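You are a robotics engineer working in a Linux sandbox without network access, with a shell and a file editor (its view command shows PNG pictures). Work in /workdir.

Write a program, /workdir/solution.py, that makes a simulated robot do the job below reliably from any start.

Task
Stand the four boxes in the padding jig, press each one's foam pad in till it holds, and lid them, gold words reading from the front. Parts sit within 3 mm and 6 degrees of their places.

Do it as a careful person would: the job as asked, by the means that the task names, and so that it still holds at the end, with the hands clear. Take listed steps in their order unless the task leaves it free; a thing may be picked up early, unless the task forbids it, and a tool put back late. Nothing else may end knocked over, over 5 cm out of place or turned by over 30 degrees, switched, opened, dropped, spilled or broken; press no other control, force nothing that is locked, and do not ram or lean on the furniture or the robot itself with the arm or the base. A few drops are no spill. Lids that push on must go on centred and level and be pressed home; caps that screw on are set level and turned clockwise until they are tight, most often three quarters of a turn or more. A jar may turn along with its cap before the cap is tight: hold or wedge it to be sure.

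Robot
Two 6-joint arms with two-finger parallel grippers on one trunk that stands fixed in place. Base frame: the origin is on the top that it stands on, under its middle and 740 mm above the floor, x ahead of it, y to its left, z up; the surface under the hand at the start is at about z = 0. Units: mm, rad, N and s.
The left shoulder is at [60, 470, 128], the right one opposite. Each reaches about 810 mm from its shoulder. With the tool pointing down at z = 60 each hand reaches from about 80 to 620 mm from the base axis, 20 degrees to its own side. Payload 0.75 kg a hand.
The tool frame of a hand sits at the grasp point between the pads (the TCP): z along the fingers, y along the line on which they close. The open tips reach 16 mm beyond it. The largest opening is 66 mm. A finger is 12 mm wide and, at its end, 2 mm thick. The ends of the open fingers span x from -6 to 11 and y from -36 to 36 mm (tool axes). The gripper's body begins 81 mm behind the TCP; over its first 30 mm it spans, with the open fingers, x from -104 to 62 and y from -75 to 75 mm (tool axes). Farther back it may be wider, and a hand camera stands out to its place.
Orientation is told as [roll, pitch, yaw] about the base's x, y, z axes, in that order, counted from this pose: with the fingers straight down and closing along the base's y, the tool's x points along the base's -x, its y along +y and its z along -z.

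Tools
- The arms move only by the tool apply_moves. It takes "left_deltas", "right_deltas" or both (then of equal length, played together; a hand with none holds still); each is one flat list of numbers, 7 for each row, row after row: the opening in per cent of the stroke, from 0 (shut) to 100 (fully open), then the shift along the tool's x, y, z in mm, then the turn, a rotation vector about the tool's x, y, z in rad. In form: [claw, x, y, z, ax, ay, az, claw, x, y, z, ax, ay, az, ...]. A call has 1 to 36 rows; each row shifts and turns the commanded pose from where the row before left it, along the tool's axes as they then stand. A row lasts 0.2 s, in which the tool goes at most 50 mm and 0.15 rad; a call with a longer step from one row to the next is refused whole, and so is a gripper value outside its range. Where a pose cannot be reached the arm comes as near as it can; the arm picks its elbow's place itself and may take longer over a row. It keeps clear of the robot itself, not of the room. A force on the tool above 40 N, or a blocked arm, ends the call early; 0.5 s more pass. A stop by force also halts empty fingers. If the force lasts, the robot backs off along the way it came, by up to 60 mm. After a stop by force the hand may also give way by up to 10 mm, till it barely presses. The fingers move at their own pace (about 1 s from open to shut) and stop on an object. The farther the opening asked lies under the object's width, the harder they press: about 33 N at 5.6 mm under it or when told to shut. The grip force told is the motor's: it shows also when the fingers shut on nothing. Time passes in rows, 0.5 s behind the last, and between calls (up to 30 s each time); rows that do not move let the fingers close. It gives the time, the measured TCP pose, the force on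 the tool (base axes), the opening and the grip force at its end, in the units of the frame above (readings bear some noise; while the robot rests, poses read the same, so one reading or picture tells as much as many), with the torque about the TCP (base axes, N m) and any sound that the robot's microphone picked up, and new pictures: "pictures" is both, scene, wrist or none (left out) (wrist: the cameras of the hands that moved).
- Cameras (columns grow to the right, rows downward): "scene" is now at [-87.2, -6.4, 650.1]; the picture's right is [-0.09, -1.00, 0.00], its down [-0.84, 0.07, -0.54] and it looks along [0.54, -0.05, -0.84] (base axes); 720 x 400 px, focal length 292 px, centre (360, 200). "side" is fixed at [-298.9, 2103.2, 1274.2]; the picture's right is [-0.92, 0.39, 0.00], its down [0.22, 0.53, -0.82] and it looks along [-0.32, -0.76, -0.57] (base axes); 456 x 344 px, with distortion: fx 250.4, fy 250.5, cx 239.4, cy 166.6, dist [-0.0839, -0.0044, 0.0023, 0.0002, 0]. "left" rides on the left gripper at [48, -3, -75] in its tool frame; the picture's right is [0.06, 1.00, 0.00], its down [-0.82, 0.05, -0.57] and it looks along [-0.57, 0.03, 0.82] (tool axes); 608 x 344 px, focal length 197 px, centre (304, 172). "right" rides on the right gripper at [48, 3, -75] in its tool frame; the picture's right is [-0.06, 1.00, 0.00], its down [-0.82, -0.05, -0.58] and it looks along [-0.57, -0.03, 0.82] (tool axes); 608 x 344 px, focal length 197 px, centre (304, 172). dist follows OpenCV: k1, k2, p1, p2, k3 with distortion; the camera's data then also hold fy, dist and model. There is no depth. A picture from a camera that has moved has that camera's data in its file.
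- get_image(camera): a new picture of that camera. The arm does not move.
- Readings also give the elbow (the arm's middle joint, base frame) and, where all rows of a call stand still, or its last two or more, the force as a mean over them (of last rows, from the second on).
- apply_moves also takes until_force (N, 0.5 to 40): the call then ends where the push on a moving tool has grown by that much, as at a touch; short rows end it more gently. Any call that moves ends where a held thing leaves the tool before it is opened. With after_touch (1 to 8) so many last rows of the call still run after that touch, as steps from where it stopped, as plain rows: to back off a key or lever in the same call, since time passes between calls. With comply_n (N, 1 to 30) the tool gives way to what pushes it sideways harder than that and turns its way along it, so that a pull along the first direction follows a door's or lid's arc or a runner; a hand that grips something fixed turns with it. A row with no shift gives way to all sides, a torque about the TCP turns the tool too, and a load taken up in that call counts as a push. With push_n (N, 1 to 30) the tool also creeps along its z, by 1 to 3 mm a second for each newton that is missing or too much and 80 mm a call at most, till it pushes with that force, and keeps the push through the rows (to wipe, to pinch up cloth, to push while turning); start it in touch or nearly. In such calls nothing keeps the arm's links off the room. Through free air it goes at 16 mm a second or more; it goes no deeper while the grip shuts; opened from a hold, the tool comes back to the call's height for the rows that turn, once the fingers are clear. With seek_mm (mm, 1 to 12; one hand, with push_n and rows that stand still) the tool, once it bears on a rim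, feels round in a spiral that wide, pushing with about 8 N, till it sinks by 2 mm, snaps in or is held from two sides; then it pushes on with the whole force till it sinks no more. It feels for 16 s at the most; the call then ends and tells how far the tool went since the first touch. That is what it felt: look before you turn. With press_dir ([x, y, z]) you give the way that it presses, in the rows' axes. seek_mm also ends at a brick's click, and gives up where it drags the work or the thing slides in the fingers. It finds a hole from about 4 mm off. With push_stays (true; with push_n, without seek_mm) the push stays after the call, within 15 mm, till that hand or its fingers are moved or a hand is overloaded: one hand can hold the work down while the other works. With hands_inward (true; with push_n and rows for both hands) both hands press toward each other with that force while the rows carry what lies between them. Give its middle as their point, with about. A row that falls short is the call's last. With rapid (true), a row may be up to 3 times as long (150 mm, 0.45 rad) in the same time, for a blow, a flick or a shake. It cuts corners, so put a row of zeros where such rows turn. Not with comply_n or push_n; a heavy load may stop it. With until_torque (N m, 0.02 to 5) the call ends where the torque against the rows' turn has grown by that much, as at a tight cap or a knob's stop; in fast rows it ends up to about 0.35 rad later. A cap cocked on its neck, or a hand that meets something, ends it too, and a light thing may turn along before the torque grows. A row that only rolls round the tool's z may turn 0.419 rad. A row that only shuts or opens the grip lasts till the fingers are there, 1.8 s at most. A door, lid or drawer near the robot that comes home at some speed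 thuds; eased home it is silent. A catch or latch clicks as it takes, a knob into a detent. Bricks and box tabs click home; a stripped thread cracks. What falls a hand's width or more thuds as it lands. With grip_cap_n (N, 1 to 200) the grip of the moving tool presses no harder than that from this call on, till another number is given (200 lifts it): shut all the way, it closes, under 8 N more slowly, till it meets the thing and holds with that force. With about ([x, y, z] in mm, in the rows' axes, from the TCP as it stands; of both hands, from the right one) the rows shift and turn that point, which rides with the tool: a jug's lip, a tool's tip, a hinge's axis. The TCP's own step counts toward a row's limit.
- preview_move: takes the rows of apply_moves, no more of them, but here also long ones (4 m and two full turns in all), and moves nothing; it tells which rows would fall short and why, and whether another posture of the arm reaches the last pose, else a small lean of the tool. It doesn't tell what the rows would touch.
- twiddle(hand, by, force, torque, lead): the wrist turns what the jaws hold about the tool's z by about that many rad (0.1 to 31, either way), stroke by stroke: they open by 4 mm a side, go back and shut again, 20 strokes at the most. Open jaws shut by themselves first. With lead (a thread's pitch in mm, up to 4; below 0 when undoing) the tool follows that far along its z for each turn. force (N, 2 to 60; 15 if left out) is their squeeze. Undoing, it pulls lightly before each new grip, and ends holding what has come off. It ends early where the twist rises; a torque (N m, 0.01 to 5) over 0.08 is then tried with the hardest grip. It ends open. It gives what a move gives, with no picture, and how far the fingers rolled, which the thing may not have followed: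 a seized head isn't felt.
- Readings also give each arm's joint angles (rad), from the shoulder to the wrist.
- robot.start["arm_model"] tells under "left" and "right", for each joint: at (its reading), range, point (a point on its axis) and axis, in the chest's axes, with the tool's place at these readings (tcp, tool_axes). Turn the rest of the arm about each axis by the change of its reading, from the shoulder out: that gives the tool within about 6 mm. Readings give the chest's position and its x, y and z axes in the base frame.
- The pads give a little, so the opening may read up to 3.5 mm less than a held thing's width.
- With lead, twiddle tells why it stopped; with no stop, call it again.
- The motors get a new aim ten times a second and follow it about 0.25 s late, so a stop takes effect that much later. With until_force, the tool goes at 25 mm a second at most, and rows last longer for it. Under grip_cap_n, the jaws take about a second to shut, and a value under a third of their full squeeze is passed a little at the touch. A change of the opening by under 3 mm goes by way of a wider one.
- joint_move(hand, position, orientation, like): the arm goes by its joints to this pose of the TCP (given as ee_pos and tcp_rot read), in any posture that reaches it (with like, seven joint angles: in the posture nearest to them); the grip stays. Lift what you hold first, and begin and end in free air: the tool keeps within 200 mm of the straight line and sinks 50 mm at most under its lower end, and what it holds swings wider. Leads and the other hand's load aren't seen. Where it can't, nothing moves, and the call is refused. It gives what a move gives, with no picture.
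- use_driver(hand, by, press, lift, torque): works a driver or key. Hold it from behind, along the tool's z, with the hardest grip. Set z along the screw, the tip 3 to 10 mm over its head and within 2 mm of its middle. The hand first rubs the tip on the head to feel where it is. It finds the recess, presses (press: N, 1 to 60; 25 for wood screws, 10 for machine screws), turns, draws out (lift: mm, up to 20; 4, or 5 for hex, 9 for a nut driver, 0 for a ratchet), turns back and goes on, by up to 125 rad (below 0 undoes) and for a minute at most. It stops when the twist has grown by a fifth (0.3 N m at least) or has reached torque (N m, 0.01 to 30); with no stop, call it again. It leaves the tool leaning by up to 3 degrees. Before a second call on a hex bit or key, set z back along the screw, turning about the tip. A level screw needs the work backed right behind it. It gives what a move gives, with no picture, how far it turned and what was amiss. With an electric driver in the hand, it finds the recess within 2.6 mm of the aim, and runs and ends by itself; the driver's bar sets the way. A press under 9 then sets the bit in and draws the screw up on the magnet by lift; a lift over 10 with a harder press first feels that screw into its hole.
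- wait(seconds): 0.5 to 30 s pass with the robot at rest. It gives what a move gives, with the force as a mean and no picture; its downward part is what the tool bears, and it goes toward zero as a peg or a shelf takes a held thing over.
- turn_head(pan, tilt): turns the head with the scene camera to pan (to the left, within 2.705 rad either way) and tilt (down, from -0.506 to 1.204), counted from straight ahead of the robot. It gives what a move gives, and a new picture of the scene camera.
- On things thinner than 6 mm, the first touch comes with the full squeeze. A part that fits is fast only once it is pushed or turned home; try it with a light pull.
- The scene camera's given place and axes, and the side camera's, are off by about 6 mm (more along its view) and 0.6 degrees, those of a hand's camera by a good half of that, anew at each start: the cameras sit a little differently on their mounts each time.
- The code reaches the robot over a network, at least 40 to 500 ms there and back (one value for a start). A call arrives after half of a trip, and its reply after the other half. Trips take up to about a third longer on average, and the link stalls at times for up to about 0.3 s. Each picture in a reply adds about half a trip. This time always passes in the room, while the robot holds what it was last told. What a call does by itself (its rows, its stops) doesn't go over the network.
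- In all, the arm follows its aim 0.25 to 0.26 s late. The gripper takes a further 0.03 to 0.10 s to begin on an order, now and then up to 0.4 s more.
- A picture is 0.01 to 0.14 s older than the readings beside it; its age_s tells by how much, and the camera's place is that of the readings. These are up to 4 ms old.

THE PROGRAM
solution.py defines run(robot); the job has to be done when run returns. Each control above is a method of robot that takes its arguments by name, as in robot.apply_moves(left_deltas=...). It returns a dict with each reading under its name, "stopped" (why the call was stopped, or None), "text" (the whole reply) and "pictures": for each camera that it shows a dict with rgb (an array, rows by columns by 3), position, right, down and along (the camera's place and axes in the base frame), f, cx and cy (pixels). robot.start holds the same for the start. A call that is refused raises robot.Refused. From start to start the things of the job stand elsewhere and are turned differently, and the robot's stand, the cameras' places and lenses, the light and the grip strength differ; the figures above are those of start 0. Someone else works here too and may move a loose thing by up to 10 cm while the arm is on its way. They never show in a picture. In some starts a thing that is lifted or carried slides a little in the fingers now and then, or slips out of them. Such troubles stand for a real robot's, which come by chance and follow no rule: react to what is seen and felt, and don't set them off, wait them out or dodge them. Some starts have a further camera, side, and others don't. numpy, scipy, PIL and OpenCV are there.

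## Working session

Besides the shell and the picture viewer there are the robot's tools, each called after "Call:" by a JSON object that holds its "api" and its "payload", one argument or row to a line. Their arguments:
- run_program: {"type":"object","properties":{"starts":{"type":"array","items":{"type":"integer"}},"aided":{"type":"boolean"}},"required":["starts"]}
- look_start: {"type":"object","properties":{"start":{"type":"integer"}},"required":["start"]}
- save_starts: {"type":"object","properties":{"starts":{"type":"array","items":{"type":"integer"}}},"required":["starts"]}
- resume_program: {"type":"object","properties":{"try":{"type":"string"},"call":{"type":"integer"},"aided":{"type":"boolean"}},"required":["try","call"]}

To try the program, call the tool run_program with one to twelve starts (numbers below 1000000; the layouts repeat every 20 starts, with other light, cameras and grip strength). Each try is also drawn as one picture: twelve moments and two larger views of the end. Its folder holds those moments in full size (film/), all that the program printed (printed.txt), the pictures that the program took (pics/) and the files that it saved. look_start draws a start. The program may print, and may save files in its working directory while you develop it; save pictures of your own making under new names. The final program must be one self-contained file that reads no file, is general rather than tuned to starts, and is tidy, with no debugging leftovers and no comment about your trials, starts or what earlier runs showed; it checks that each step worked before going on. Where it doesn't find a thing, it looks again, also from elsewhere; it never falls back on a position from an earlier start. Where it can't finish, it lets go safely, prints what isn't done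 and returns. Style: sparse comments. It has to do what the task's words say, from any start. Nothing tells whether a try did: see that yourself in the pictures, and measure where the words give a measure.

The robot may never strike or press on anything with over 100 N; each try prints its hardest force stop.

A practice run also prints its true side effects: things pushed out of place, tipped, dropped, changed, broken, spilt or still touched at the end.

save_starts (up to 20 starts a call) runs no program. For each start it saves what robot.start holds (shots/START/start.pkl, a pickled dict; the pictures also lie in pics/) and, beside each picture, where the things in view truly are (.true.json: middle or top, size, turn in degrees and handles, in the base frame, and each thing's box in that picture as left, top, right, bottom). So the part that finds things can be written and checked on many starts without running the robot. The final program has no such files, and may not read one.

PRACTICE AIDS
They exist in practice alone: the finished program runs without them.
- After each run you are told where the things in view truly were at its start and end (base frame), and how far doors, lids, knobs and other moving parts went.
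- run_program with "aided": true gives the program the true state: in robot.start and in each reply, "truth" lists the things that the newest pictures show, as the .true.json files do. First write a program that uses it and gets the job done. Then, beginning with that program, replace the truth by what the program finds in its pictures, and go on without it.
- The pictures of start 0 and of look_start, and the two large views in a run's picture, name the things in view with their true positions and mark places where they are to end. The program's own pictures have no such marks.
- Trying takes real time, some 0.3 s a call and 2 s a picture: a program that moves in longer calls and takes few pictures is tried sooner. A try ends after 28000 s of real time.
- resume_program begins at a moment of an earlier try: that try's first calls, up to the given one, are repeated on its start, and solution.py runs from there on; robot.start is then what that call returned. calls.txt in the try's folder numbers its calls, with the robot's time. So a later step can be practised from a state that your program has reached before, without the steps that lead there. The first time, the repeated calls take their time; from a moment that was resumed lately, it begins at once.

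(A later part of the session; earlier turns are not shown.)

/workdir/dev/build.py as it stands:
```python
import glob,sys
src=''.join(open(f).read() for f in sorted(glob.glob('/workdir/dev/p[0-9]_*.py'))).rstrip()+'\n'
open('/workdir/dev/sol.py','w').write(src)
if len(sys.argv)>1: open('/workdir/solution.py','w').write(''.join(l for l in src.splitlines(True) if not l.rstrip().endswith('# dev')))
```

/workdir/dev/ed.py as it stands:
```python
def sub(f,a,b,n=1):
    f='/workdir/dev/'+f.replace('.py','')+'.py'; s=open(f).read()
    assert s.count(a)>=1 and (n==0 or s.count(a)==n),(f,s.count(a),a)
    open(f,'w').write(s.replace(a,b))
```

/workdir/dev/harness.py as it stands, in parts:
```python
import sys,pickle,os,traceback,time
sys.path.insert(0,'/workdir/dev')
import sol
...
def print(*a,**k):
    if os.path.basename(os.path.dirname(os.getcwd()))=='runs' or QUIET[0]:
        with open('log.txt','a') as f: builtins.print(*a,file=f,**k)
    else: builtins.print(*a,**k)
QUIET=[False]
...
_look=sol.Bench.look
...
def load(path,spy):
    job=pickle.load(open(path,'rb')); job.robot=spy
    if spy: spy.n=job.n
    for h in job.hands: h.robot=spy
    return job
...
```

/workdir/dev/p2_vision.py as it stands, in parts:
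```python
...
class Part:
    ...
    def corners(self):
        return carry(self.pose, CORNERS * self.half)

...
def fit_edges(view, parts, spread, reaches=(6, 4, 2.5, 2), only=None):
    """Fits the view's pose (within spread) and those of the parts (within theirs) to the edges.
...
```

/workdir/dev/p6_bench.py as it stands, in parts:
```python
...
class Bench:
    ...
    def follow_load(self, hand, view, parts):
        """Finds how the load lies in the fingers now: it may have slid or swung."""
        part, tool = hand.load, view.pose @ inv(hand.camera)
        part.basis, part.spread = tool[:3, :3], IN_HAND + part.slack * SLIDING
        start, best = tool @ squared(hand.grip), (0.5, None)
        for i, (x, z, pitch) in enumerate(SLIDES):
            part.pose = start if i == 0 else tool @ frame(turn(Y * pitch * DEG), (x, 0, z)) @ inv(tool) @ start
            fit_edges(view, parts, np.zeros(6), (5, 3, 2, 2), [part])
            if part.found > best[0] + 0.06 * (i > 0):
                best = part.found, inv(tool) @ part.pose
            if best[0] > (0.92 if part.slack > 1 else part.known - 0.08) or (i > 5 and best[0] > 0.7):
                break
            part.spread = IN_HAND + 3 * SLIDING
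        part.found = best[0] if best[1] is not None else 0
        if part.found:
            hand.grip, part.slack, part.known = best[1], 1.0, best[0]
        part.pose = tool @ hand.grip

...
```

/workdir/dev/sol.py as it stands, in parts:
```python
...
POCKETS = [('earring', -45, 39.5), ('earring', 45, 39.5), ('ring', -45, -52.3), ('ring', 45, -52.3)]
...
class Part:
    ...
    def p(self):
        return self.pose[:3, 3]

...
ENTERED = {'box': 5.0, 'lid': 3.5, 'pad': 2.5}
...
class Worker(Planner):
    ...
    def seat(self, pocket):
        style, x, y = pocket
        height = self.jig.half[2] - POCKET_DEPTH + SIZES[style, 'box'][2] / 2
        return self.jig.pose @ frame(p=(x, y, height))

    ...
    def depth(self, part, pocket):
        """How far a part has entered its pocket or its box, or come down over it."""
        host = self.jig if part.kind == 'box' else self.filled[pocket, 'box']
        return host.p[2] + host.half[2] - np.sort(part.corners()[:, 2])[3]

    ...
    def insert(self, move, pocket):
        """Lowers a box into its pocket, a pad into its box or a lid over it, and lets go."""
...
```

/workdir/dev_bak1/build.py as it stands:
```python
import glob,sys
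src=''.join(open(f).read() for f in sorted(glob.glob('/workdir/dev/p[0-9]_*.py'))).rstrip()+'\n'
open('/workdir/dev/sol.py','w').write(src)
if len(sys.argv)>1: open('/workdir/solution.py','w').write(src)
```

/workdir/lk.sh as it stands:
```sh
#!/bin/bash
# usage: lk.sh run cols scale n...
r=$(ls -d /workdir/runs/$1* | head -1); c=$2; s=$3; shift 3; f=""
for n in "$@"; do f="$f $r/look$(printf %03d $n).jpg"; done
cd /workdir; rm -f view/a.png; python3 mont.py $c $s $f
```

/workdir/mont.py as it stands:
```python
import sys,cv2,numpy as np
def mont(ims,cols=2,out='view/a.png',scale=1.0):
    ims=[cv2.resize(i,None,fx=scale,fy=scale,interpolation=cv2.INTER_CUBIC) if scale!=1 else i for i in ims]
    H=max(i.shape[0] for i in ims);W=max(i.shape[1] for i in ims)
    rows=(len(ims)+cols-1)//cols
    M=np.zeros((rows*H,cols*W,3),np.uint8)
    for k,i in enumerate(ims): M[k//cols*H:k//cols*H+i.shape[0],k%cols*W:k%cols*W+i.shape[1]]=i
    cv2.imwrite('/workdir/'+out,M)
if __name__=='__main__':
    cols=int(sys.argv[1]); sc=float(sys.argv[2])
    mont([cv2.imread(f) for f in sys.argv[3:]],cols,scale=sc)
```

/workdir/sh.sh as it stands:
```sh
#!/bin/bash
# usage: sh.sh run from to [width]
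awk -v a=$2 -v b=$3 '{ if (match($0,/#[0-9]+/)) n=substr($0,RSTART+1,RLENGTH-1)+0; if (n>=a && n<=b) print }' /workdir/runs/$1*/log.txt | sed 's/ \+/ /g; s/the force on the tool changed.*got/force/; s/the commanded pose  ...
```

```bash
cd /workdir && ./sh.sh 031_start55 205 262 250 | grep -v "^ lift"
```

```text
 look#205 l UNSURE at [232.08 221.05 44.56] d [0. 0. 0.] [0. 0. 0.] | rpad*:0.93/60 | grip [-2.07 0.04 13.84] [ -0.01 -27.69 -0.02]
 look#206 l at [269.37 -63.09 80.19] d [ 2.35 0.19 -0.1 ] [-0.22 -0.73 0.13] | jig:1.00/198 rlid:1.00/18 rpad*:0.71/59 rbox:0.70/53 rbox:0.99/93 ebox:0.94/123 | grip [-2.16 0.03 13.66] [ -0.01 -27.87 0. ]
 look#209 l at [268.3 -95.49 69.25] d [ 0.2 0.49 -0.35] [ 0.07 0.03 -0.04] | jig:1.00/176 rlid:1.00/53 epad:1.00/44 rpad*:1.00/60 rbox:0.91/110 ebox:1.00/68 ebox:0.73/13 | grip [-2.13 0.04 13.74] [ -0.01 -27.89 -0.03]
lined ring pad [-0.45 0.36 -0.39 0. 0. 0. ]
 #210 left {'until_force': 7} pos [268.7, -98.4, 61.1] F [0.3, 0.1, 3.0] w 44.5 8.8 STOP row 4 (left hand): force 
 look#210 l at [267.93 -95.73 66.35] d [ 0.14 -0.04 0.2 ] [-0.04 -0.04 0.02] | jig:1.00/177 rlid:1.00/54 epad:1.00/42 rpad*:0.97/60 rbox:0.98/112 ebox:0.99/69 ebox:1.00/9 | grip [-2.13 0.04 13.73] [ -0.01 -27.92 -0.03]
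in ring pad [-0.9 0.07 33.24 -0. 0.01 0.01] depth -1.55
 look#213 l at [268.26 -68.23 84.75] d [-0.3 -0.21 0.35] [-0.02 0.01 0.03] | jig:1.00/192 rlid:1.00/34 rpad*:0.75/59 rbox:0.49/45 rbox:0.99/94 ebox:1.00/104 | grip [-2.17 0.04 13.76] [ -0. -27.85 -0.02]
 look#217 l at [269.27 -95.7 68.24] d [ 0.05 0.53 -1.57] [ 0.11 0.2 -0.01] | jig:1.00/176 rlid:1.00/53 epad:1.00/44 rpad*:1.00/60 rbox:0.89/110 ebox:1.00/68 ebox:0.71/15 | grip [-2.12 0.05 13.72] [ -0. -27.99 -0.04]
lined ring pad [ 0.5 0.12 -1.38 0.01 0.01 0. ]
 #218 left {'until_force': 7} pos [271.0, -99.3, 59.7] F [0.3, 2.4, 4.3] w 44.5 8.4 
 look#218 l at [270.27 -96.59 65.08] d [ 0.14 -0. 0.23] [0.11 0.01 0. ] | jig:1.00/176 rlid:1.00/53 epad:1.00/43 rpad*:0.88/59 rbox:0.98/112 ebox:0.97/66 ebox:0.66/17 | grip [-2.08 0.13 13.61] [ -0. -27.79 -0.03]
in ring pad [ 1.41 -0.72 32.08 -0. 0. 0. ] depth -0.13
 look#220 l at [270.72 -68.02 83.75] d [-0.08 -0.23 0.23] [-0.09 -0.1 -0.02] | jig:1.00/191 rlid:1.00/32 rpad*:0.75/59 rbox:0.87/47 rbox:1.00/94 ebox:1.00/103 | grip [-2.18 0.04 13.69] [ -0. -28.07 -0.02]
 look#226 l at [267.49 -95.92 67.27] d [ 0.12 0.11 -0.76] [-0.01 0.08 0.07] | jig:1.00/178 rlid:1.00/53 epad:1.00/43 rpad*:0.98/60 rbox:0.93/111 ebox:1.00/68 ebox:1.00/9 | grip [-2.14 0.04 13.67] [ -0. -28.24 -0.06]
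 look#232 l at [270.25 -97.02 70.48] d [ 0.07 0.15 -0.01] [0.01 0.04 0. ] | jig:1.00/173 rlid:1.00/56 epad:1.00/47 rpad*:0.80/60 rbox:0.95/110 ebox:1.00/66 ebox:0.72/16 | grip [-2.07 0.02 13.63] [ -0.01 -27.74 -0.05]
 look#238 l at [267.73 -95.86 70.14] d [-0.1 -0.07 -0.07] [-0.01 0.07 0.03] | jig:1.00/175 rlid:1.00/53 epad:1.00/44 rpad*:0.93/60 rbox:0.90/109 ebox:0.99/68 ebox:0.85/11 | grip [-1.97 0.03 13.71] [ -0.01 -26.22 0.01]
lined ring pad [-0.7 0.75 0.46 -0.02 0. -0. ]
 #239 left {'until_force': 7} pos [269.5, -101.3, 63.3] F [0.8, 2.4, 8.0] w 44.5 8.8 
 look#239 l at [268.84 -98.59 68.67] d [0. 0.03 0.07] [-0.03 0.02 0.07] | jig:1.00/176 rlid:1.00/57 epad:1.00/48 rpad*:0.88/60 rbox:0.90/111 ebox:1.00/65 ebox:0.66/13 | grip [-1.85 0.06 13.65] [ -0.01 -24.84 -0.03]
in ring pad [ 1.25 -2.54 35.77 -0.06 0. 0. ] depth -5.24
 look#241 l at [265.77 -66.37 80.12] d [-0.2 -0.07 0.08] [-0.05 -0.07 -0.01] | jig:1.00/205 rpad*:0.70/36 rbox:0.92/51 rbox:0.96/90 ebox:0.99/120 | grip [-1.83 0.02 13.81] [ -0.01 -23.87 0.04]
 look#243 l at [263.82 -95.87 69.02] d [ 0.14 0.1 -0.57] [0.14 0.03 0.02] | jig:1.00/179 rlid:1.00/47 rpad*:1.00/60 rbox:0.92/105 ebox:1.00/74 | grip [-1.74 0.02 13.72] [ -0.01 -23.54 0.01]
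lined ring pad [ 0.24 0.35 -0.75 -0. -0. -0. ]
 #244 left {'until_force': 7} pos [265.2, -99.7, 63.3] F [0.1, 1.8, 4.4] w 44.5 8.7 STOP row 4 (left hand): force 
 look#244 l at [263.82 -97.16 68.46] d [-0.08 0.19 0.38] [-0.08 -0.04 -0.03] | jig:1.00/180 rlid:1.00/49 rpad*:1.00/60 rbox:1.00/106 ebox:0.97/72 | grip [-1.73 0.01 13.71] [ -0.01 -23.4 0.02]
in ring pad [-0.66 -1.09 35.25 -0.01 0. -0. ] depth -3.57
 look#247 l at [263.01 -65.25 83.31] d [-0.32 -0.4 -0.27] [ 0.09 0.01 -0. ] | jig:1.00/194 rpad*:0.60/59 rbox:0.75/53 rbox:0.99/63 ebox:1.00/130 | grip [-1.79 0.05 13.73] [ -0. -23.36 0.02]
 look#253 l at [263.87 -96.33 69.97] d [ 0.29 0.25 -0.52] [ 0.06 0.12 -0.02] | jig:1.00/178 rlid:1.00/47 rpad*:1.00/59 rbox:0.97/104 ebox:1.00/73 | grip [-1.73 0.08 13.46] [ -0.01 -24.79 -0.04]
 look#255 l at [263.06 -96.16 68.47] d [-0.26 0.11 -0.11] [ 0.05 -0. 0.04] | jig:1.00/180 rlid:1.00/49 rpad*:1.00/60 rbox:0.98/107 ebox:1.00/74 | grip [-1.73 0.09 13.39] [ -0.01 -25.27 -0.06]
lined ring pad [-0.12 -0.45 -0.87 0.01 -0. 0. ]
 #256 left {'until_force': 7} pos [264.8, -98.8, 60.4] F [1.1, 1.5, 5.4] w 44.5 9.0 
 look#256 l at [263.5 -96.46 65.42] d [ 0.17 -0.1 0.03] [-0.03 0.06 -0.02] | jig:1.00/180 rlid:1.00/49 rpad*:0.97/60 rbox:0.94/109 ebox:0.99/74 | grip [-1.66 0.14 13.3 ] [ -0.01 -25.02 -0.04]
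in ring pad [ 0.31 0.24 32.65 0. -0. 0. ] depth -0.78
 look#258 l at [262.61 -66.99 84.46] d [ 0.04 -0.01 0.23] [ 0.01 -0.11 0.07] | jig:1.00/188 rlid:1.00/25 rpad*:0.73/59 rbox:0.63/49 rbox:1.00/89 ebox:0.97/122 | grip [-1.84 0.04 13.46] [ -0.01 -25.32 -0. ]
 look#262 l at [260.24 -96.64 68.83] d [-0.16 0.14 -0.61] [-0.01 0.1 0.01] | jig:1.00/169 rlid:1.00/51 rpad*:1.00/59 rbox:0.93/108 ebox:0.99/74 | grip [-1.78 0.03 13.43] [ -0.01 -25.5 -0.06]
lined ring pad [-0.44 0.45 -0.56 -0. 0. 0. ]
```

```bash
cd /workdir && ./lk.sh 031_start55 2 0.8 209 210 218 244 && echo ok
```

```text
ok
```

View /workdir/view/a.png

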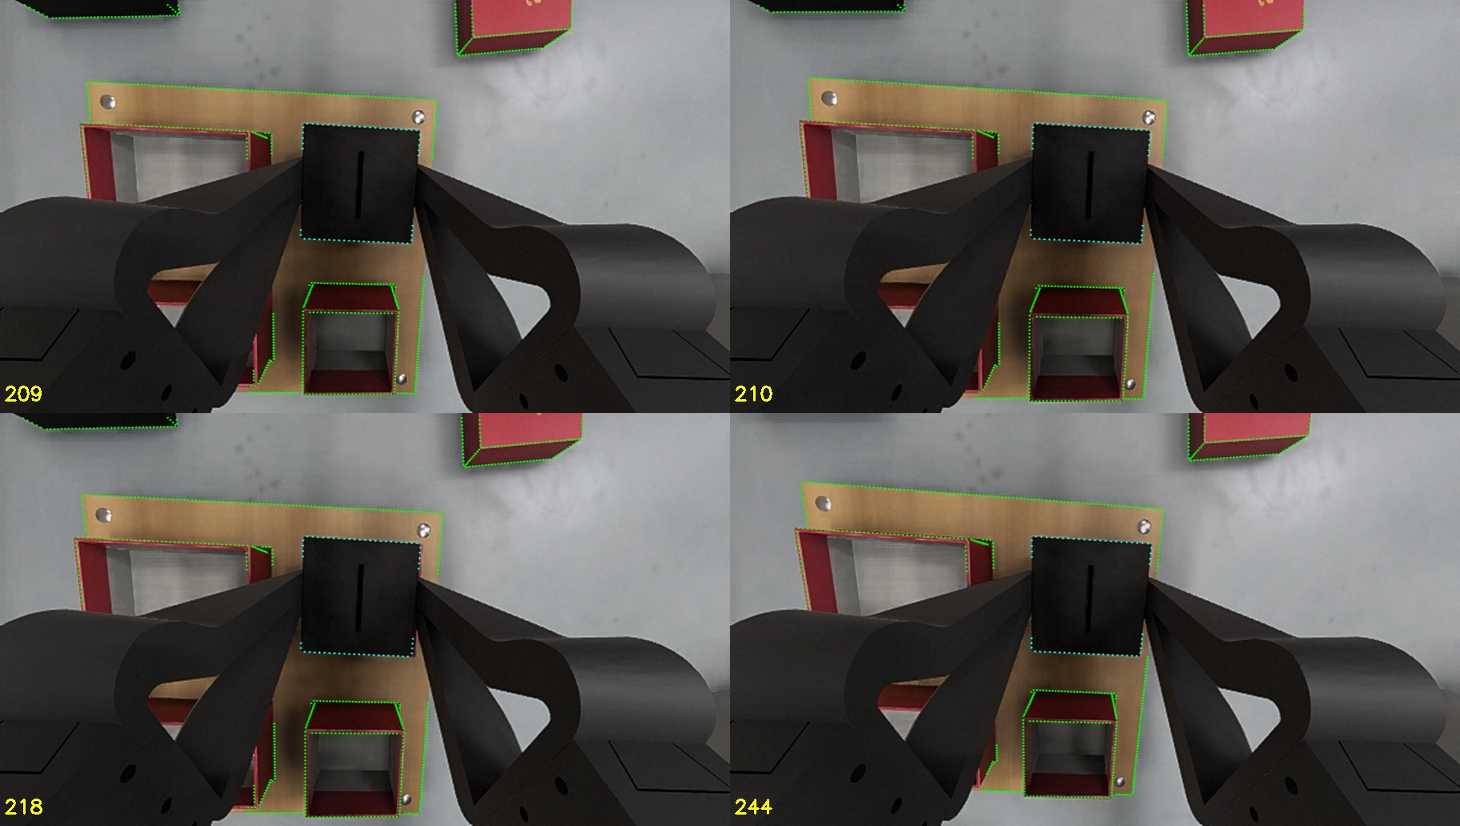

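```bash
cd /workdir && ./lk.sh 031_start55 2 0.8 206 213 220 241 && ./sh.sh 031_start55 330 362 250 | grep -v "^ lift"
```

```text
 look#333 r at [338.21 -38.2 148.17] d [-3.58 5.07 2.51] [-1.52 0.1 -0.29] | jig:0.86/100 epad:0.61/22 rbox:0.70/64 rbox:0.86/66 ebox:0.30/10 ebox:0.96/112
 look#334 r at [ 337.94 -137.05 151.18] d [ 0.19 -2.5 1.02] [ 0.75 -0.86 -0.17] | jig:0.93/104 rlid:1.00/53 rbox:0.13/58 rbox:0.90/47 ebox:0.90/106 ebox:1.00/50
 look#335 r at [ 297.97 -131.57 144.71] d [-0.16 -2.85 -5.05] [0.19 1. 0.14] | jig:0.87/68 epad:1.00/61 rbox:0.12/86 rbox:0.94/35 ebox:0.95/75 ebox:0.94/61
 look#336 r at [282.44 -93.95 146.36] d [ 0.2 0.31 -2.75] [0.05 0.67 0.57] | jig:1.00/110 elid:1.00/32 epad:1.00/21 rpad:1.00/61 rbox:0.56/50 rbox:0.88/57 ebox:0.81/76 ebox:0.95/51
 loose ring lid[ 226. -427. 10.] earring lid[ 391. -302. 8.] earring lid[ 363. -405. 8.] ring lid[ 182. -214. 10.] earring pad[ 419. -213. 8.] ring pad[ 264. -313. 9.] earring pad[336. 224. 8.]
saved k336 at call 336
STEP (('ring', 45, -52.3), 'pad') call 336
 look#337 r at [ 268.11 -317.78 80.45] d [ 2.78 -2.79 1.99] [ 0.13 -0.49 -0.15] | rlid:1.00/68 elid:0.65/99 elid:1.00/19 rpad:1.00/68
marks ring pad 0.78
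 look#338 r at [ 264.49 -313.29 76.49] d [-0.63 -1.49 0.4 ] [ 0.08 0.26 -0.07] | jig:1.00/36 rlid:0.93/81 elid:1.00/76 elid:1.00/28 rlid:0.00/17 epad:1.00/18 rpad:1.00/70 rbox:0.00/10
 look#341 r at [ 265.52 -314.51 42.54] d [-0.57 -0.11 -0.22] [-0.1 0.11 -0.04] | jig:1.00/23 rlid:0.85/53 elid:1.00/84 elid:1.00/30 epad:1.00/20 rpad:1.00/81
 #342 right {'until_force': 12} pos [262.6, -317.0, 25.6] F [0.3, 0.4, 1.8] w 58.9 0.0 
 #343 right {'grip_cap_n': 8} pos [261.4, -315.9, 24.5] F [0.7, 0.5, 2.1] w 44.5 8.6 
 look#344 r at [ 264.53 -313.99 52.12] d [-0.02 0.2 -0.24] [-0.04 -0.03 -0.02] | jig:1.00/35 rlid:0.90/57 elid:1.00/81 elid:1.00/15 rlid:0.00/11 rpad*:1.00/63 | grip [-0.03 -0.15 16.32] [-0.01 0.14 0.01]
 look#345 r at [281.61 -94.87 81.87] d [-1.59 3.19 -2.38] [-0.32 -0.02 0.04] | jig:1.00/134 rpad*:0.77/63 rbox:0.23/57 rbox:0.89/72 ebox:0.99/50 | grip [-0. -0.16 16.27] [-0. 0.18 0.01]
Trouble: the ring box has left its pocket.
 look#347 r at [ 261.61 -314.59 43.88] d [ 1.64 -3.23 1.81] [ 0.21 -0.1 -0.13] | jig:0.96/27 rlid:0.92/52 elid:1.00/82 elid:1.00/16 rlid:0.00/19 rpad*:1.00/63 | grip [-0.04 -0.15 16.3 ] [-0. 0.1 0. ]
 #348 right {'until_force': 7} pos [258.8, -317.1, 24.5] F [0.5, 0.3, 5.0] w 44.5 9.1 
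 #349 right {'grip_cap_n': 5} pos [258.6, -317.4, 23.4] F [0.1, -1.0, 0.5] w 66.1 0.1 
 #351 right {'grip_cap_n': 200} pos [260.9, -315.1, 52.4] F [0.1, -0.1, -1.7] w 66.1 0.1 
 look#358 r at [338.51 -37.83 146.37] d [-3.5 4.93 1.36] [-1.3 -0.72 -0.47] | jig:0.96/101 epad:0.99/24 rbox:0.70/63 rbox:0.86/64 ebox:0.80/10 ebox:0.97/112
 look#359 r at [ 339.24 -135.74 150.65] d [ 0.64 -0.5 0.32] [ 0.41 -0.42 -0.03] | jig:0.98/102 rlid:0.99/53 rbox:0.10/58 rbox:0.92/47 ebox:0.95/107 ebox:0.97/48
 look#360 r at [ 299.39 -133.16 146.09] d [ 0.28 -1.94 -4.5 ] [-0.09 0.83 0.16] | jig:0.93/68 epad:1.00/60 rbox:0.09/86 rbox:0.96/32 ebox:0.95/78 ebox:0.94/60
 look#361 r at [281.26 -93.11 147.11] d [ 0.48 0.61 -2.2 ] [-0.06 0.61 0.58] | jig:1.00/110 elid:1.00/30 rpad:1.00/60 epad:1.00/20 rbox:0.58/52 rbox:0.87/57 ebox:0.81/75 ebox:0.95/52
 loose ring lid[ 226. -427. 10.] earring lid[ 392. -302. 8.] earring lid[ 363. -405. 8.] ring lid[ 183. -214. 10.] ring pad[ 262. -314. 9.] earring pad[ 419. -213. 8.] earring pad[337. 224. 8.]
saved k361 at call 361
STEP (('ring', 45, -52.3), 'pad') call 361
 look#362 r at [ 264.56 -317.92 79.11] d [ 2.78 -2.37 1.89] [ 0.17 -0.51 -0.11] | rlid:0.99/68 elid:0.64/102 elid:0.99/18 rpad:1.00/68
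marks ring pad 0.77
```

View /workdir/view/a.png

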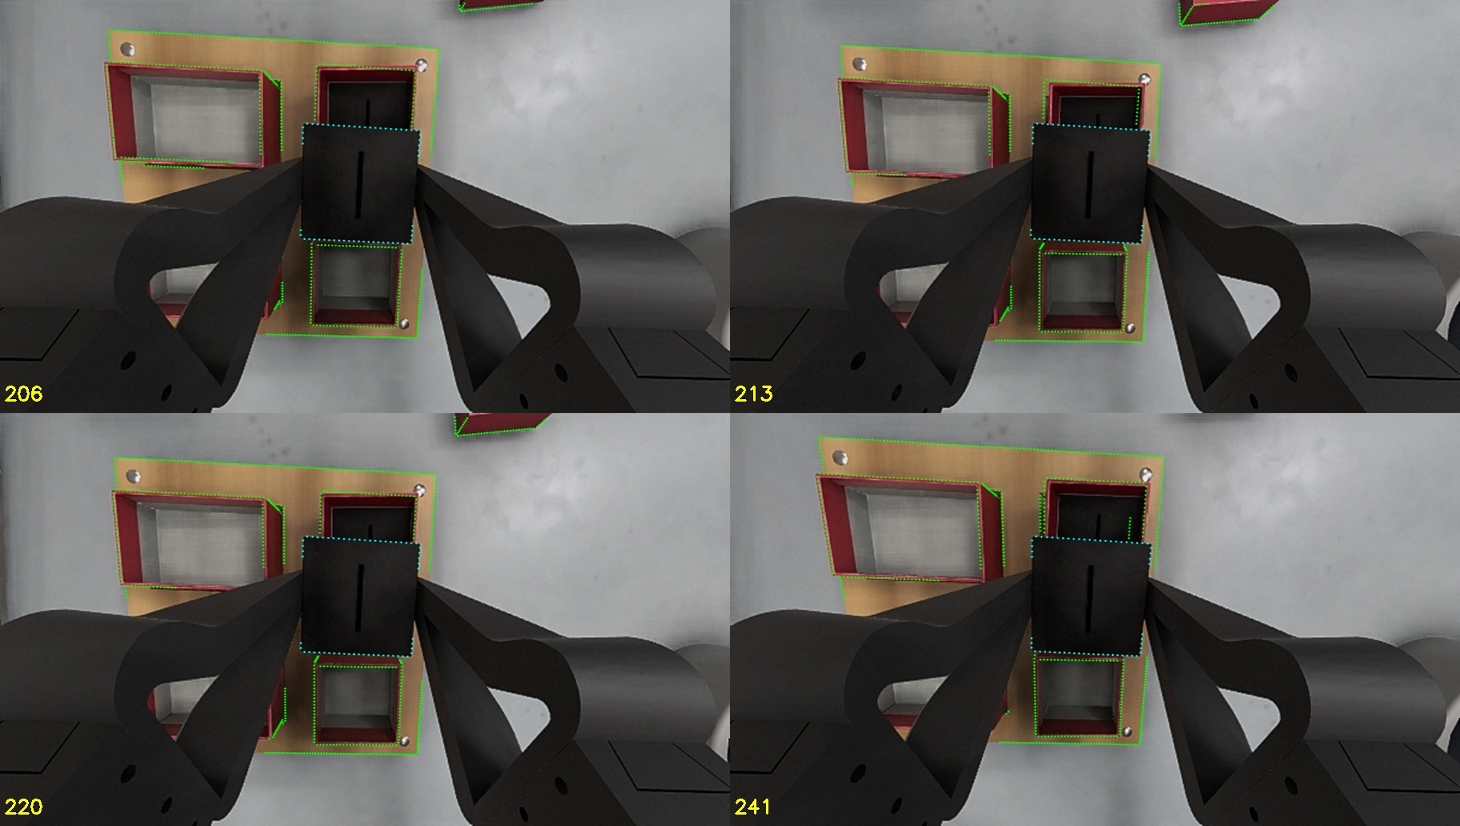

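```bash
cd /workdir && ./sh.sh 031_start55 26 40 250 | grep -v "^ lift"; grep TRUTH runs/031_start55/log.txt | head -4;  ./lk.sh 031_start55 2 0.8 35 158 334 335
```

```text
 look#26 r at [271.43 -96.16 71.97] d [4.41 2.38 1.34] [-0.04 -0.18 -0.56] | jig:1.00/109 ebox:0.86/44 rbox*:0.83/109 | grip [ 1.33 0.12 15.6 ] [-0.02 14.2 0.1 ]
 look#31 r at [266.26 -99.51 54.93] d [-0.19 -0.5 -0.3 ] [-0.04 -0.05 -0.12] | jig:0.99/139 ebox:0.71/14 rbox*:0.78/109 | grip [ 1.21 0.1 15.57] [-0.02 13.94 0.08]
lined ring box [-0.72 -0.41 1.02 0. -0. 0. ]
 #32 right {'until_force': 7} pos [267.7, -106.2, 43.2] F [1.1, 0.3, 2.4] w 48.6 12.0 STOP row 6 (right hand): force 
 look#32 r at [267.58 -98.91 42.76] d [-0.17 -0.45 -0.13] [ 0.22 -0.01 0.02] | jig:1.00/132 rbox*:0.71/110 | grip [ 1.5 0.01 16.51] [-0.01 17.29 0.09]
in ring box [ 0.67 0.31 0.39 0.01 0.05 -0. ] depth 6.01
 #33 right {'grip_cap_n': 200} pos [267.3, -106.9, 43.2] F [-0.6, -1.0, -0.4] w 61.6 0.1 
 #35 right {'grip_cap_n': 200} pos [268.3, -105.8, 89.1] F [0.7, 0.9, -1.1] w 65.4 0.0 
 look#35 r at [268.4 -97.91 88.61] d [-0.09 0.76 -0.16] [ 0. -0.03 0.18] | jig:1.00/142 ebox:0.80/55 rpad:1.00/13 epad:1.00/18 rbox:0.59/107
check ring box 0.59 106.60 [0. 0. 0. 0. 0. 0.]
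The ring box is in its place.
TRUTH [([268.0, -105.0, 29.0], -91.0, 8), ([176.0, 295.0, 17.0], -86.0, 180)] mine [269.56 -98.98 26. ]
saved s1 at call 35
STEP (('ring', -45, -52.3), 'box') call 35
 look#38 l at [165.68 305.69 92.99] d [-3.47 3.6 1.62] [-0.23 0.79 0.5 ] | jig:0.77/66 ebox:0.88/38 rbox:0.86/80 rpad:1.00/48
 look#39 l at [172.14 280.7 87. ] d [-0.26 -0.67 -2.05] [-0.17 0.07 0.11] | ebox:0.89/93 rbox:1.00/94 rpad:1.00/72
TRUTH [([268.0, -105.0, 29.0], -91.0, 8), ([176.0, 295.0, 17.0], -86.0, 180)] mine [269.56 -98.98  26.  ]
TRUTH [([268.0, -105.0, 29.0], -91.0, 8), ([269.0, -15.0, 26.0], 0.0, 0)] mine [268.4   -9.68  26.  ]
TRUTH [([362.0, -104.0, 23.0], 90.0, 0), ([406.0, 306.0, 25.0], 79.0, 90)] mine [362.39 -97.64  23.  ]
TRUTH [([362.0, -104.0, 23.0], 90.0, 0), ([361.0, -14.0, 23.0], 90.0, 0)] mine [360.72  -7.49  23.  ]
```

View /workdir/view/a.png

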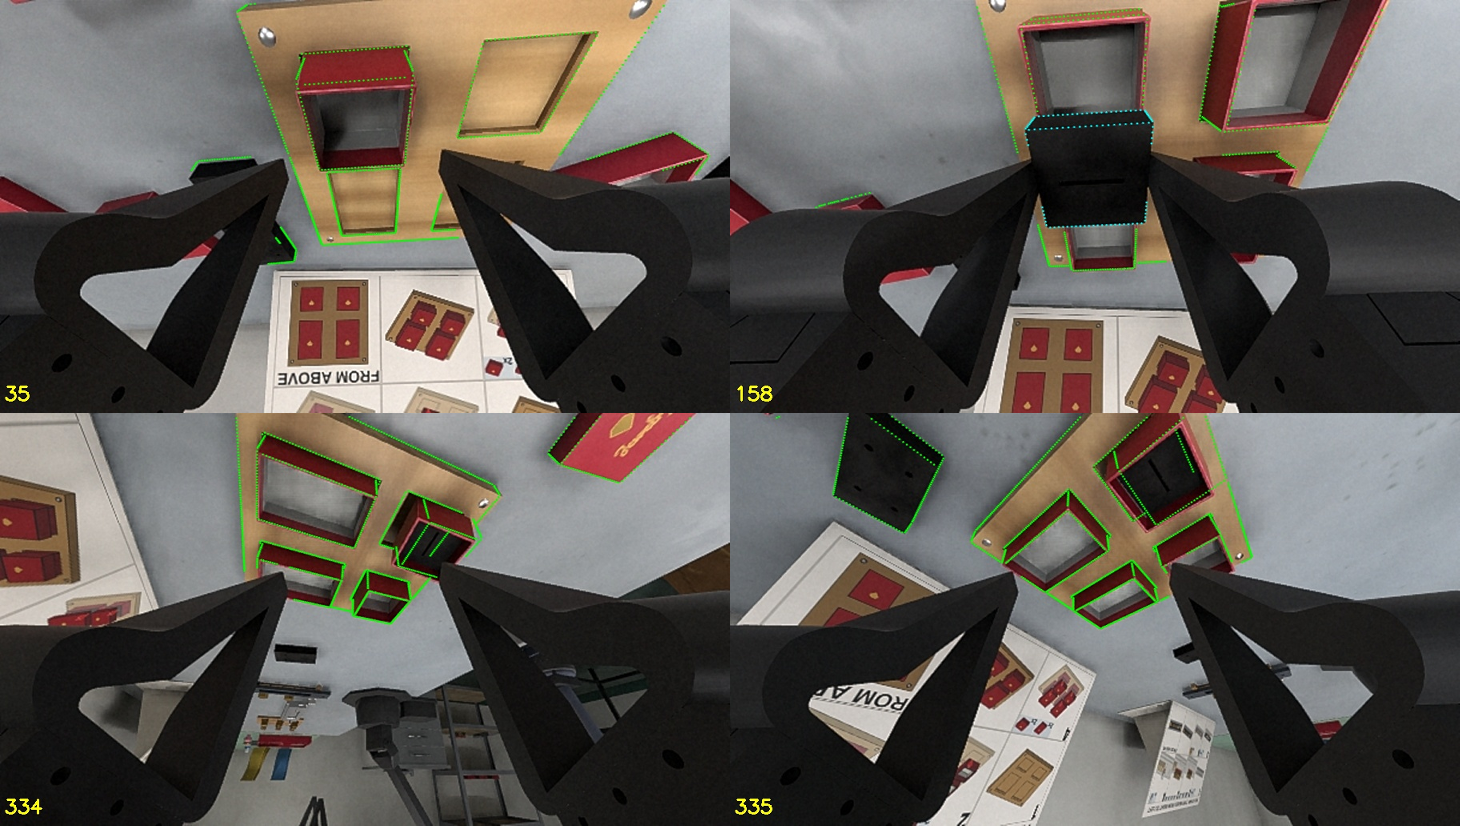

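```bash
cd /workdir && cat > dev/t27.py <<'EOF'
# free-tilt fit at each check
import sys,re,glob,os
sys.path.insert(0,'/workdir/dev')
import harness
from harness import *
import builtins
harness.QUIET[0]=False
os.environ['KEEP']='0'
class R: n=0
rows=[]
for d in sorted(sum([glob.glob(f'/workdir/runs/{p}*') for p in sys.argv[1:]],[])):
    L=open(d+'/log.txt').read().split('\n'); last=None
    for i,l in enumerate(L):
        m=re.match(r'\s*look#(\d+) (\w)',l)
        if m: last=m.groups()
        m=re.match(r'check (\w+) (box|lid) ([\d.]+)',l)
        if m and L[i+2].startswith('TRUTH'):
            job=load(f'{d}/look{int(last[0]):03d}.pkl',None)
            hand=job.hands[last[1]=='r']
            view=harness._look(job,hand)
            (pocket,kind),part=list(job.filled.items())[-1]
            tr=eval(L[i+2][6:L[i+2].index(' mine')])
            tr=min(tr,key=lambda t:np.linalg.norm(np.subtract(t[0],part.p))) if tr else None
            if view is None: builtins.print(d[-11:],'unsure'); continue
            f0=part.found; p0=part.pose
            part.spread=np.array([3,3,3,.1,.1,.05])
            fit_edges(view,job.things,np.zeros(6),(6,4,3,2,2),[part])
            tilt=np.degrees(np.arccos(part.R[2,2]))
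            builtins.print(d[-11:],last[0],part,f'found {f0:.2f} free {part.found:.2f}/{part.shown:.0f} tilt {tilt:.1f} dz {part.p[2]-p0[2,3]:.1f} top {(part.corners()[:,2].max()-p0[2,3]-part.half[2]):.1f} true',tr and (tr[0][2],tr[2]))
EOF
python3 dev/t27.py 030 031 > /tmp/t27.txt; sort -k6 -n /tmp/t27.txt | head -14; echo; sort -k10 -n -r /tmp/t27.txt | head -16; wc -l /tmp/t27.txt; grep -v ", 0)" /tmp/t27.txt | grep -v None
```

```text
031_start55 35 ring box found 0.59 free 0.99/112 tilt 7.5 dz 2.3 top 5.9 true (29.0, 8)
031_start46 103 earring box found 0.82 free 0.89/115 tilt 2.6 dz 1.1 top 3.1 true (23.0, 0)
030_start35 93 earring box found 0.83 free 0.86/128 tilt 5.4 dz 0.6 top 4.0 true (23.0, 0)
031_start47 88 earring box found 0.84 free 0.83/122 tilt 1.5 dz 1.4 top 2.6 true (23.0, 0)
030_start48 115 earring box found 0.86 free 0.87/119 tilt 3.2 dz 0.2 top 2.4 true (23.0, 0)
030_start48 84 earring box found 0.86 free 0.89/120 tilt 0.9 dz -2.8 top -2.1 true (23.0, 0)
031_start38 103 earring box found 0.86 free 0.88/120 tilt 1.8 dz 1.9 top 3.4 true (23.0, 0)
031_start38 79 earring box found 0.86 free 0.82/119 tilt 5.7 dz 1.3 top 3.9 true (23.0, 0)
031_start46 130 earring box found 0.86 free 0.89/120 tilt 1.7 dz 1.2 top 2.6 true (23.0, 0)
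031_start45 80 earring box found 0.87 free 0.87/113 tilt 1.2 dz 1.3 top 2.2 true (23.0, 0)
030_start34 99 earring box found 0.88 free 0.93/119 tilt 5.1 dz -1.3 top 1.7 true (23.0, 0)
030_start48 69 ring box found 0.88 free 0.99/98 tilt 0.9 dz 1.4 top 2.0 true (26.0, 0)
031_start44 331 earring lid found 0.88 free 1.00/131 tilt 1.3 dz 0.3 top 1.4 true (31.0, 0)
030_start33 92 earring box found 0.90 free 0.85/118 tilt 0.6 dz -1.6 top -1.3 true (23.0, 0)

031_start55 35 ring box found 0.59 free 0.99/112 tilt 7.5 dz 2.3 top 5.9 true (29.0, 8)
031_start44 106 earring box found 0.90 free 0.97/122 tilt 6.8 dz 0.6 top 3.5 true (23.0, 0)
030_start33 160 earring box found 0.96 free 0.91/121 tilt 5.9 dz -0.2 top 2.3 true (23.0, 0)
031_start38 79 earring box found 0.86 free 0.82/119 tilt 5.7 dz 1.3 top 3.9 true (23.0, 0)
030_start35 93 earring box found 0.83 free 0.86/128 tilt 5.4 dz 0.6 top 4.0 true (23.0, 0)
031_start40 143 earring box found 0.93 free 0.96/119 tilt 5.3 dz 0.6 top 3.2 true (23.0, 0)
030_start34 99 earring box found 0.88 free 0.93/119 tilt 5.1 dz -1.3 top 1.7 true (23.0, 0)
031_start37 99 earring box found 0.95 free 0.94/123 tilt 4.9 dz 0.8 top 3.0 true (23.0, 0)
031_start46 310 earring lid found 1.00 free 0.98/82 tilt 3.8 dz -0.3 top 2.3 true (31.0, 0)
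031_start39 110 earring box found 0.91 free 0.98/121 tilt 3.8 dz 0.6 top 2.4 true (23.0, 0)
030_start34 128 earring box found 0.94 free 0.99/119 tilt 3.7 dz 0.4 top 2.2 true (23.0, 0)
030_start35 35 ring box found 0.97 free 0.95/107 tilt 3.5 dz -0.8 top 1.0 true (26.0, 0)
031_start40 27 ring box found 0.99 free 0.99/96 tilt 3.2 dz -0.5 top 1.2 true (26.0, 0)
030_start48 115 earring box found 0.86 free 0.87/119 tilt 3.2 dz 0.2 top 2.4 true (23.0, 0)
031_start42 68 ring box found 0.92 free 0.97/97 tilt 2.9 dz 0.5 top 1.9 true (26.0, 0)
031_start42 96 earring box found 0.95 free 0.95/119 tilt 2.8 dz 1.3 top 2.6 true (23.0, 0)
140 /tmp/t27.txt
031_start55 35 ring box found 0.59 free 0.99/112 tilt 7.5 dz 2.3 top 5.9 true (29.0, 8)
```

```bash
cd /workdir && ./sh.sh 031_start55 15 26 250 | grep -v "^ lift"; ./lk.sh 031_start55 2 0.8 25 26 31 32
```

```text
 look#15 l at [228.95 45.12 160.41] d [-10.15 0.32 3.31] [-1.89 0.13 0.23] | jig:0.99/78 ebox:0.85/64 rbox:0.78/58 rpad:1.00/12 rlid:1.00/23 rbox:0.99/61 rpad:1.00/66
 loose earring box[405. 315. 25.]! earring box[351. 107. 14.] ring box[164. 102. 17.] ring lid[ 224. -430. 10.] earring lid[ 389. -299. 8.] ring pad[ 337. -204. 9.] earring lid[ 363. -405. 8.] ring lid[ 184. -213. 10.] earring pad[ 419. -213. 8.] rin
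saved k15 at call 15
STEP (('ring', 45, -52.3), 'box') call 15
 look#18 r at [160.9 95.74 84.56] d [-1.82 -3.8 -0.43] [ 1.55 -1.82 1.73] | jig:0.95/44 rbox:0.84/98
 look#19 r at [165.22 103.06 94.57] d [ 2.11 -0.19 -2.43] [-1.73 2.99 -1.28] | jig:0.91/48 ebox:0.82/20 rbox:0.79/116 epad:1.00/45 rpad:1.00/49
 look#22 r at [163.5 100.98 60.05] d [-0.55 -0.54 -1.65] [-0.08 -0. 0.01] | jig:0.93/40 ebox:0.84/20 rbox:0.76/140 epad:1.00/46 rpad:1.00/52
 #23 right {'until_force': 12} pos [167.3, 96.3, 37.2] F [0.4, 0.1, 0.8] w 66.1 0.3 
 #24 right {'grip_cap_n': 14} pos [167.6, 95.6, 34.0] F [0.2, -1.4, 2.5] w 48.6 12.3 
 look#25 r at [163.51 101.16 51.95] d [ 0.02 0.19 -0.39] [ 0.02 -0.04 -0.04] | jig:0.92/39 rbox*:0.81/109 epad:1.00/47 rpad:1.00/28 | grip [ 1.27 0.15 15.27] [-0.01 14.3 0.06]
 look#26 r at [271.43 -96.16 71.97] d [4.41 2.38 1.34] [-0.04 -0.18 -0.56] | jig:1.00/109 ebox:0.86/44 rbox*:0.83/109 | grip [ 1.33 0.12 15.6 ] [-0.02 14.2 0.1 ]
```

View /workdir/view/a.png

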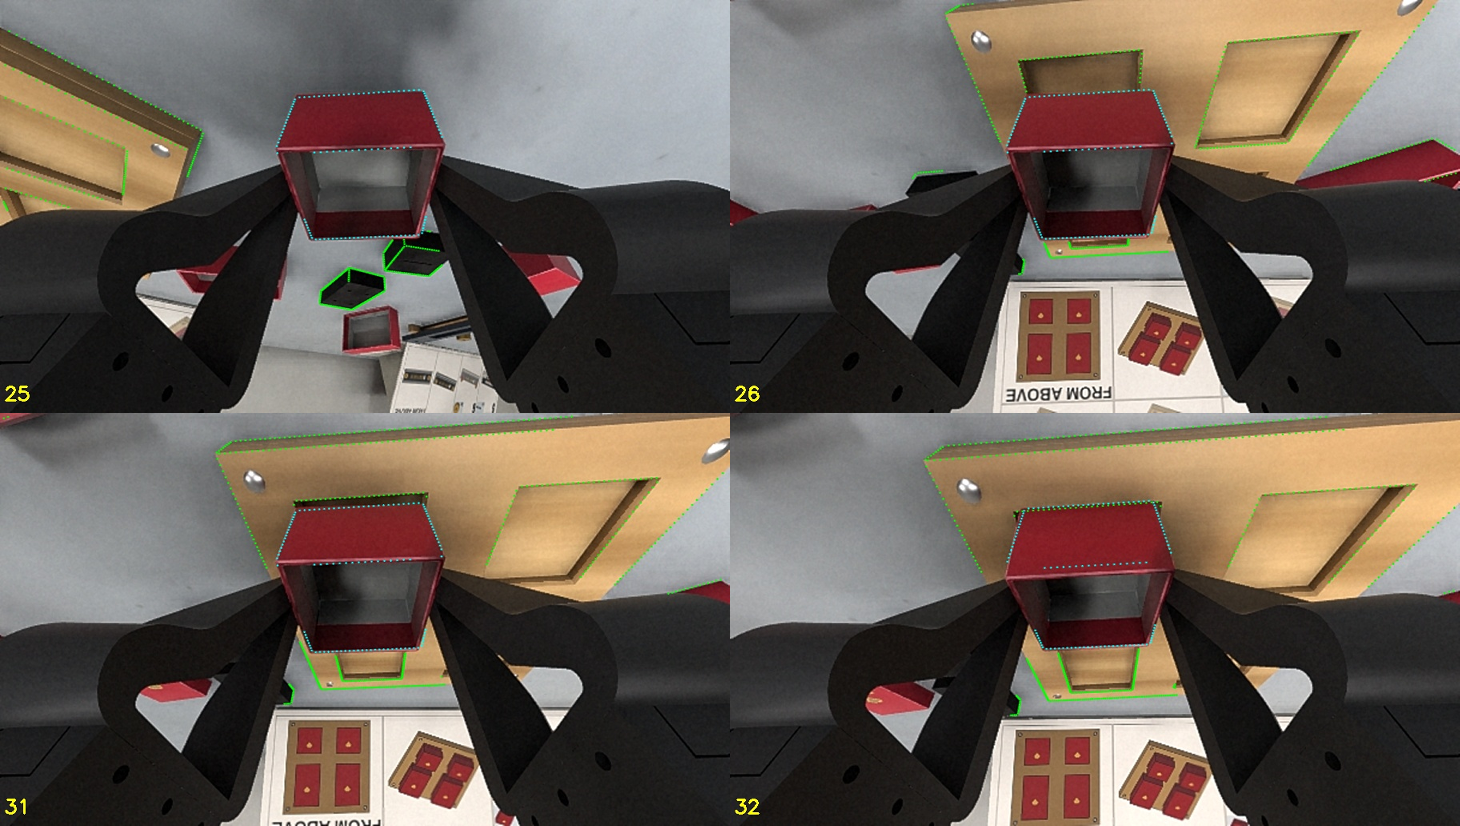

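```bash
cd /workdir/dev && cat ed.py && cat > t28.py <<'EOF'
# looks after the touch in insert, with more slack
import sys,re,glob,os
sys.path.insert(0,'/workdir/dev')
import harness
from harness import *
import builtins
harness.QUIET[0]=False
os.environ['KEEP']='0'
for d in sorted(sum([glob.glob(f'/workdir/runs/{p}*') for p in sys.argv[1:]],[])):
    L=open(d+'/log.txt').read().split('\n'); last=None
    for i,l in enumerate(L):
        m=re.match(r'\s*look#(\d+) (\w)',l)
        if m: last=m.groups()
        m=re.match(r'in (\w+) (\w+) .*depth ([-\d.]+)',l)
        if m:
            out=[]
            for slack in (None,2.0):
                job=load(f'{d}/look{int(last[0]):03d}.pkl',None)
                for p in job.things: p.__dict__.setdefault('anchor',None)
                hand=job.hands[last[1]=='r']; part=hand.load
                if slack: part.slack=slack
                t=time.time(); view=harness._look(job,hand); t=time.time()-t
                pocket=min(POCKETS,key=lambda k:np.linalg.norm(job.seat(k)[:2,3]-part.p[:2]))
                out.append((part.found,job.depth(part,pocket),np.degrees(np.arccos(part.R[2,2])),t))
            builtins.print(d[-11:],last[0],part,' '.join(f'{v:.2f}' for o in out for v in o),'CHANGED' if (out[0][1]>ENTERED[part.kind])!=(out[1][1]>ENTERED[part.kind]) else '')
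EOF
python3 - <<'EOF'
from ed import sub
sub('p6_bench.py',"or (i > 5 and best[0] > 0.7):","or (i > 6 and best[0] > 0.7):")
EOF
cd .. && python3 dev/build.py && python3 dev/t28.py 030 031 > /tmp/t28.txt; wc -l /tmp/t28.txt; grep CHANGED /tmp/t28.txt; awk '{if ($9-$5>0.06 || ($10-$6)^2>2) print}' /tmp/t28.txt; grep "start55 32" /tmp/t28.txt;  awk '{s+=$12; if($12>m)m=$12} END{print s/NR,m}' /tmp/t28.txt
```

```text
def sub(f,a,b,n=1):
    f='/workdir/dev/'+f.replace('.py','')+'.py'; s=open(f).read()
    assert s.count(a)>=1 and (n==0 or s.count(a)==n),(f,s.count(a),a)
    open(f,'w').write(s.replace(a,b))
243 /tmp/t28.txt
031_start55 32 ring box 0.71 6.01 2.98 0.08 0.93 2.51 7.50 0.18 CHANGED
030_start31 282 ring lid 0.90 17.28 0.19 0.14 0.98 16.22 1.42 0.24 
030_start34 272 ring lid 0.91 17.40 0.13 0.16 0.98 16.64 1.07 0.28 
030_start48 66 ring box 0.78 8.16 0.45 0.09 0.85 8.36 0.51 0.19 
030_start48 112 earring box 0.77 8.56 0.38 0.11 0.89 8.42 2.11 0.22 
031_start40 169 ring pad 0.71 0.72 0.69 0.19 0.83 0.80 1.37 0.20 
031_start43 280 ring lid 0.88 16.34 0.20 0.18 0.99 14.89 2.09 0.27 
031_start43 300 ring lid 0.86 16.72 0.34 0.18 0.97 15.43 1.84 0.30 
031_start44 25 ring box 0.74 6.88 0.58 0.06 0.92 7.72 1.25 0.15 
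031_start44 277 ring lid 0.88 16.69 1.02 0.15 0.96 16.79 0.67 0.24 
031_start46 253 ring lid 0.85 16.50 0.11 0.16 0.97 14.68 2.41 0.25 
031_start49 25 ring box 0.78 7.84 0.85 0.06 0.87 7.97 0.91 0.14 
031_start55 32 ring box 0.71 6.01 2.98 0.08 0.93 2.51 7.50 0.18 CHANGED
031_start55 315 ring pad 0.89 -4.50 5.27 0.13 1.00 -8.30 10.87 0.15 
031_start55 32 ring box 0.71 6.01 2.98 0.08 0.93 2.51 7.50 0.18 CHANGED
0.163621 0.30
```

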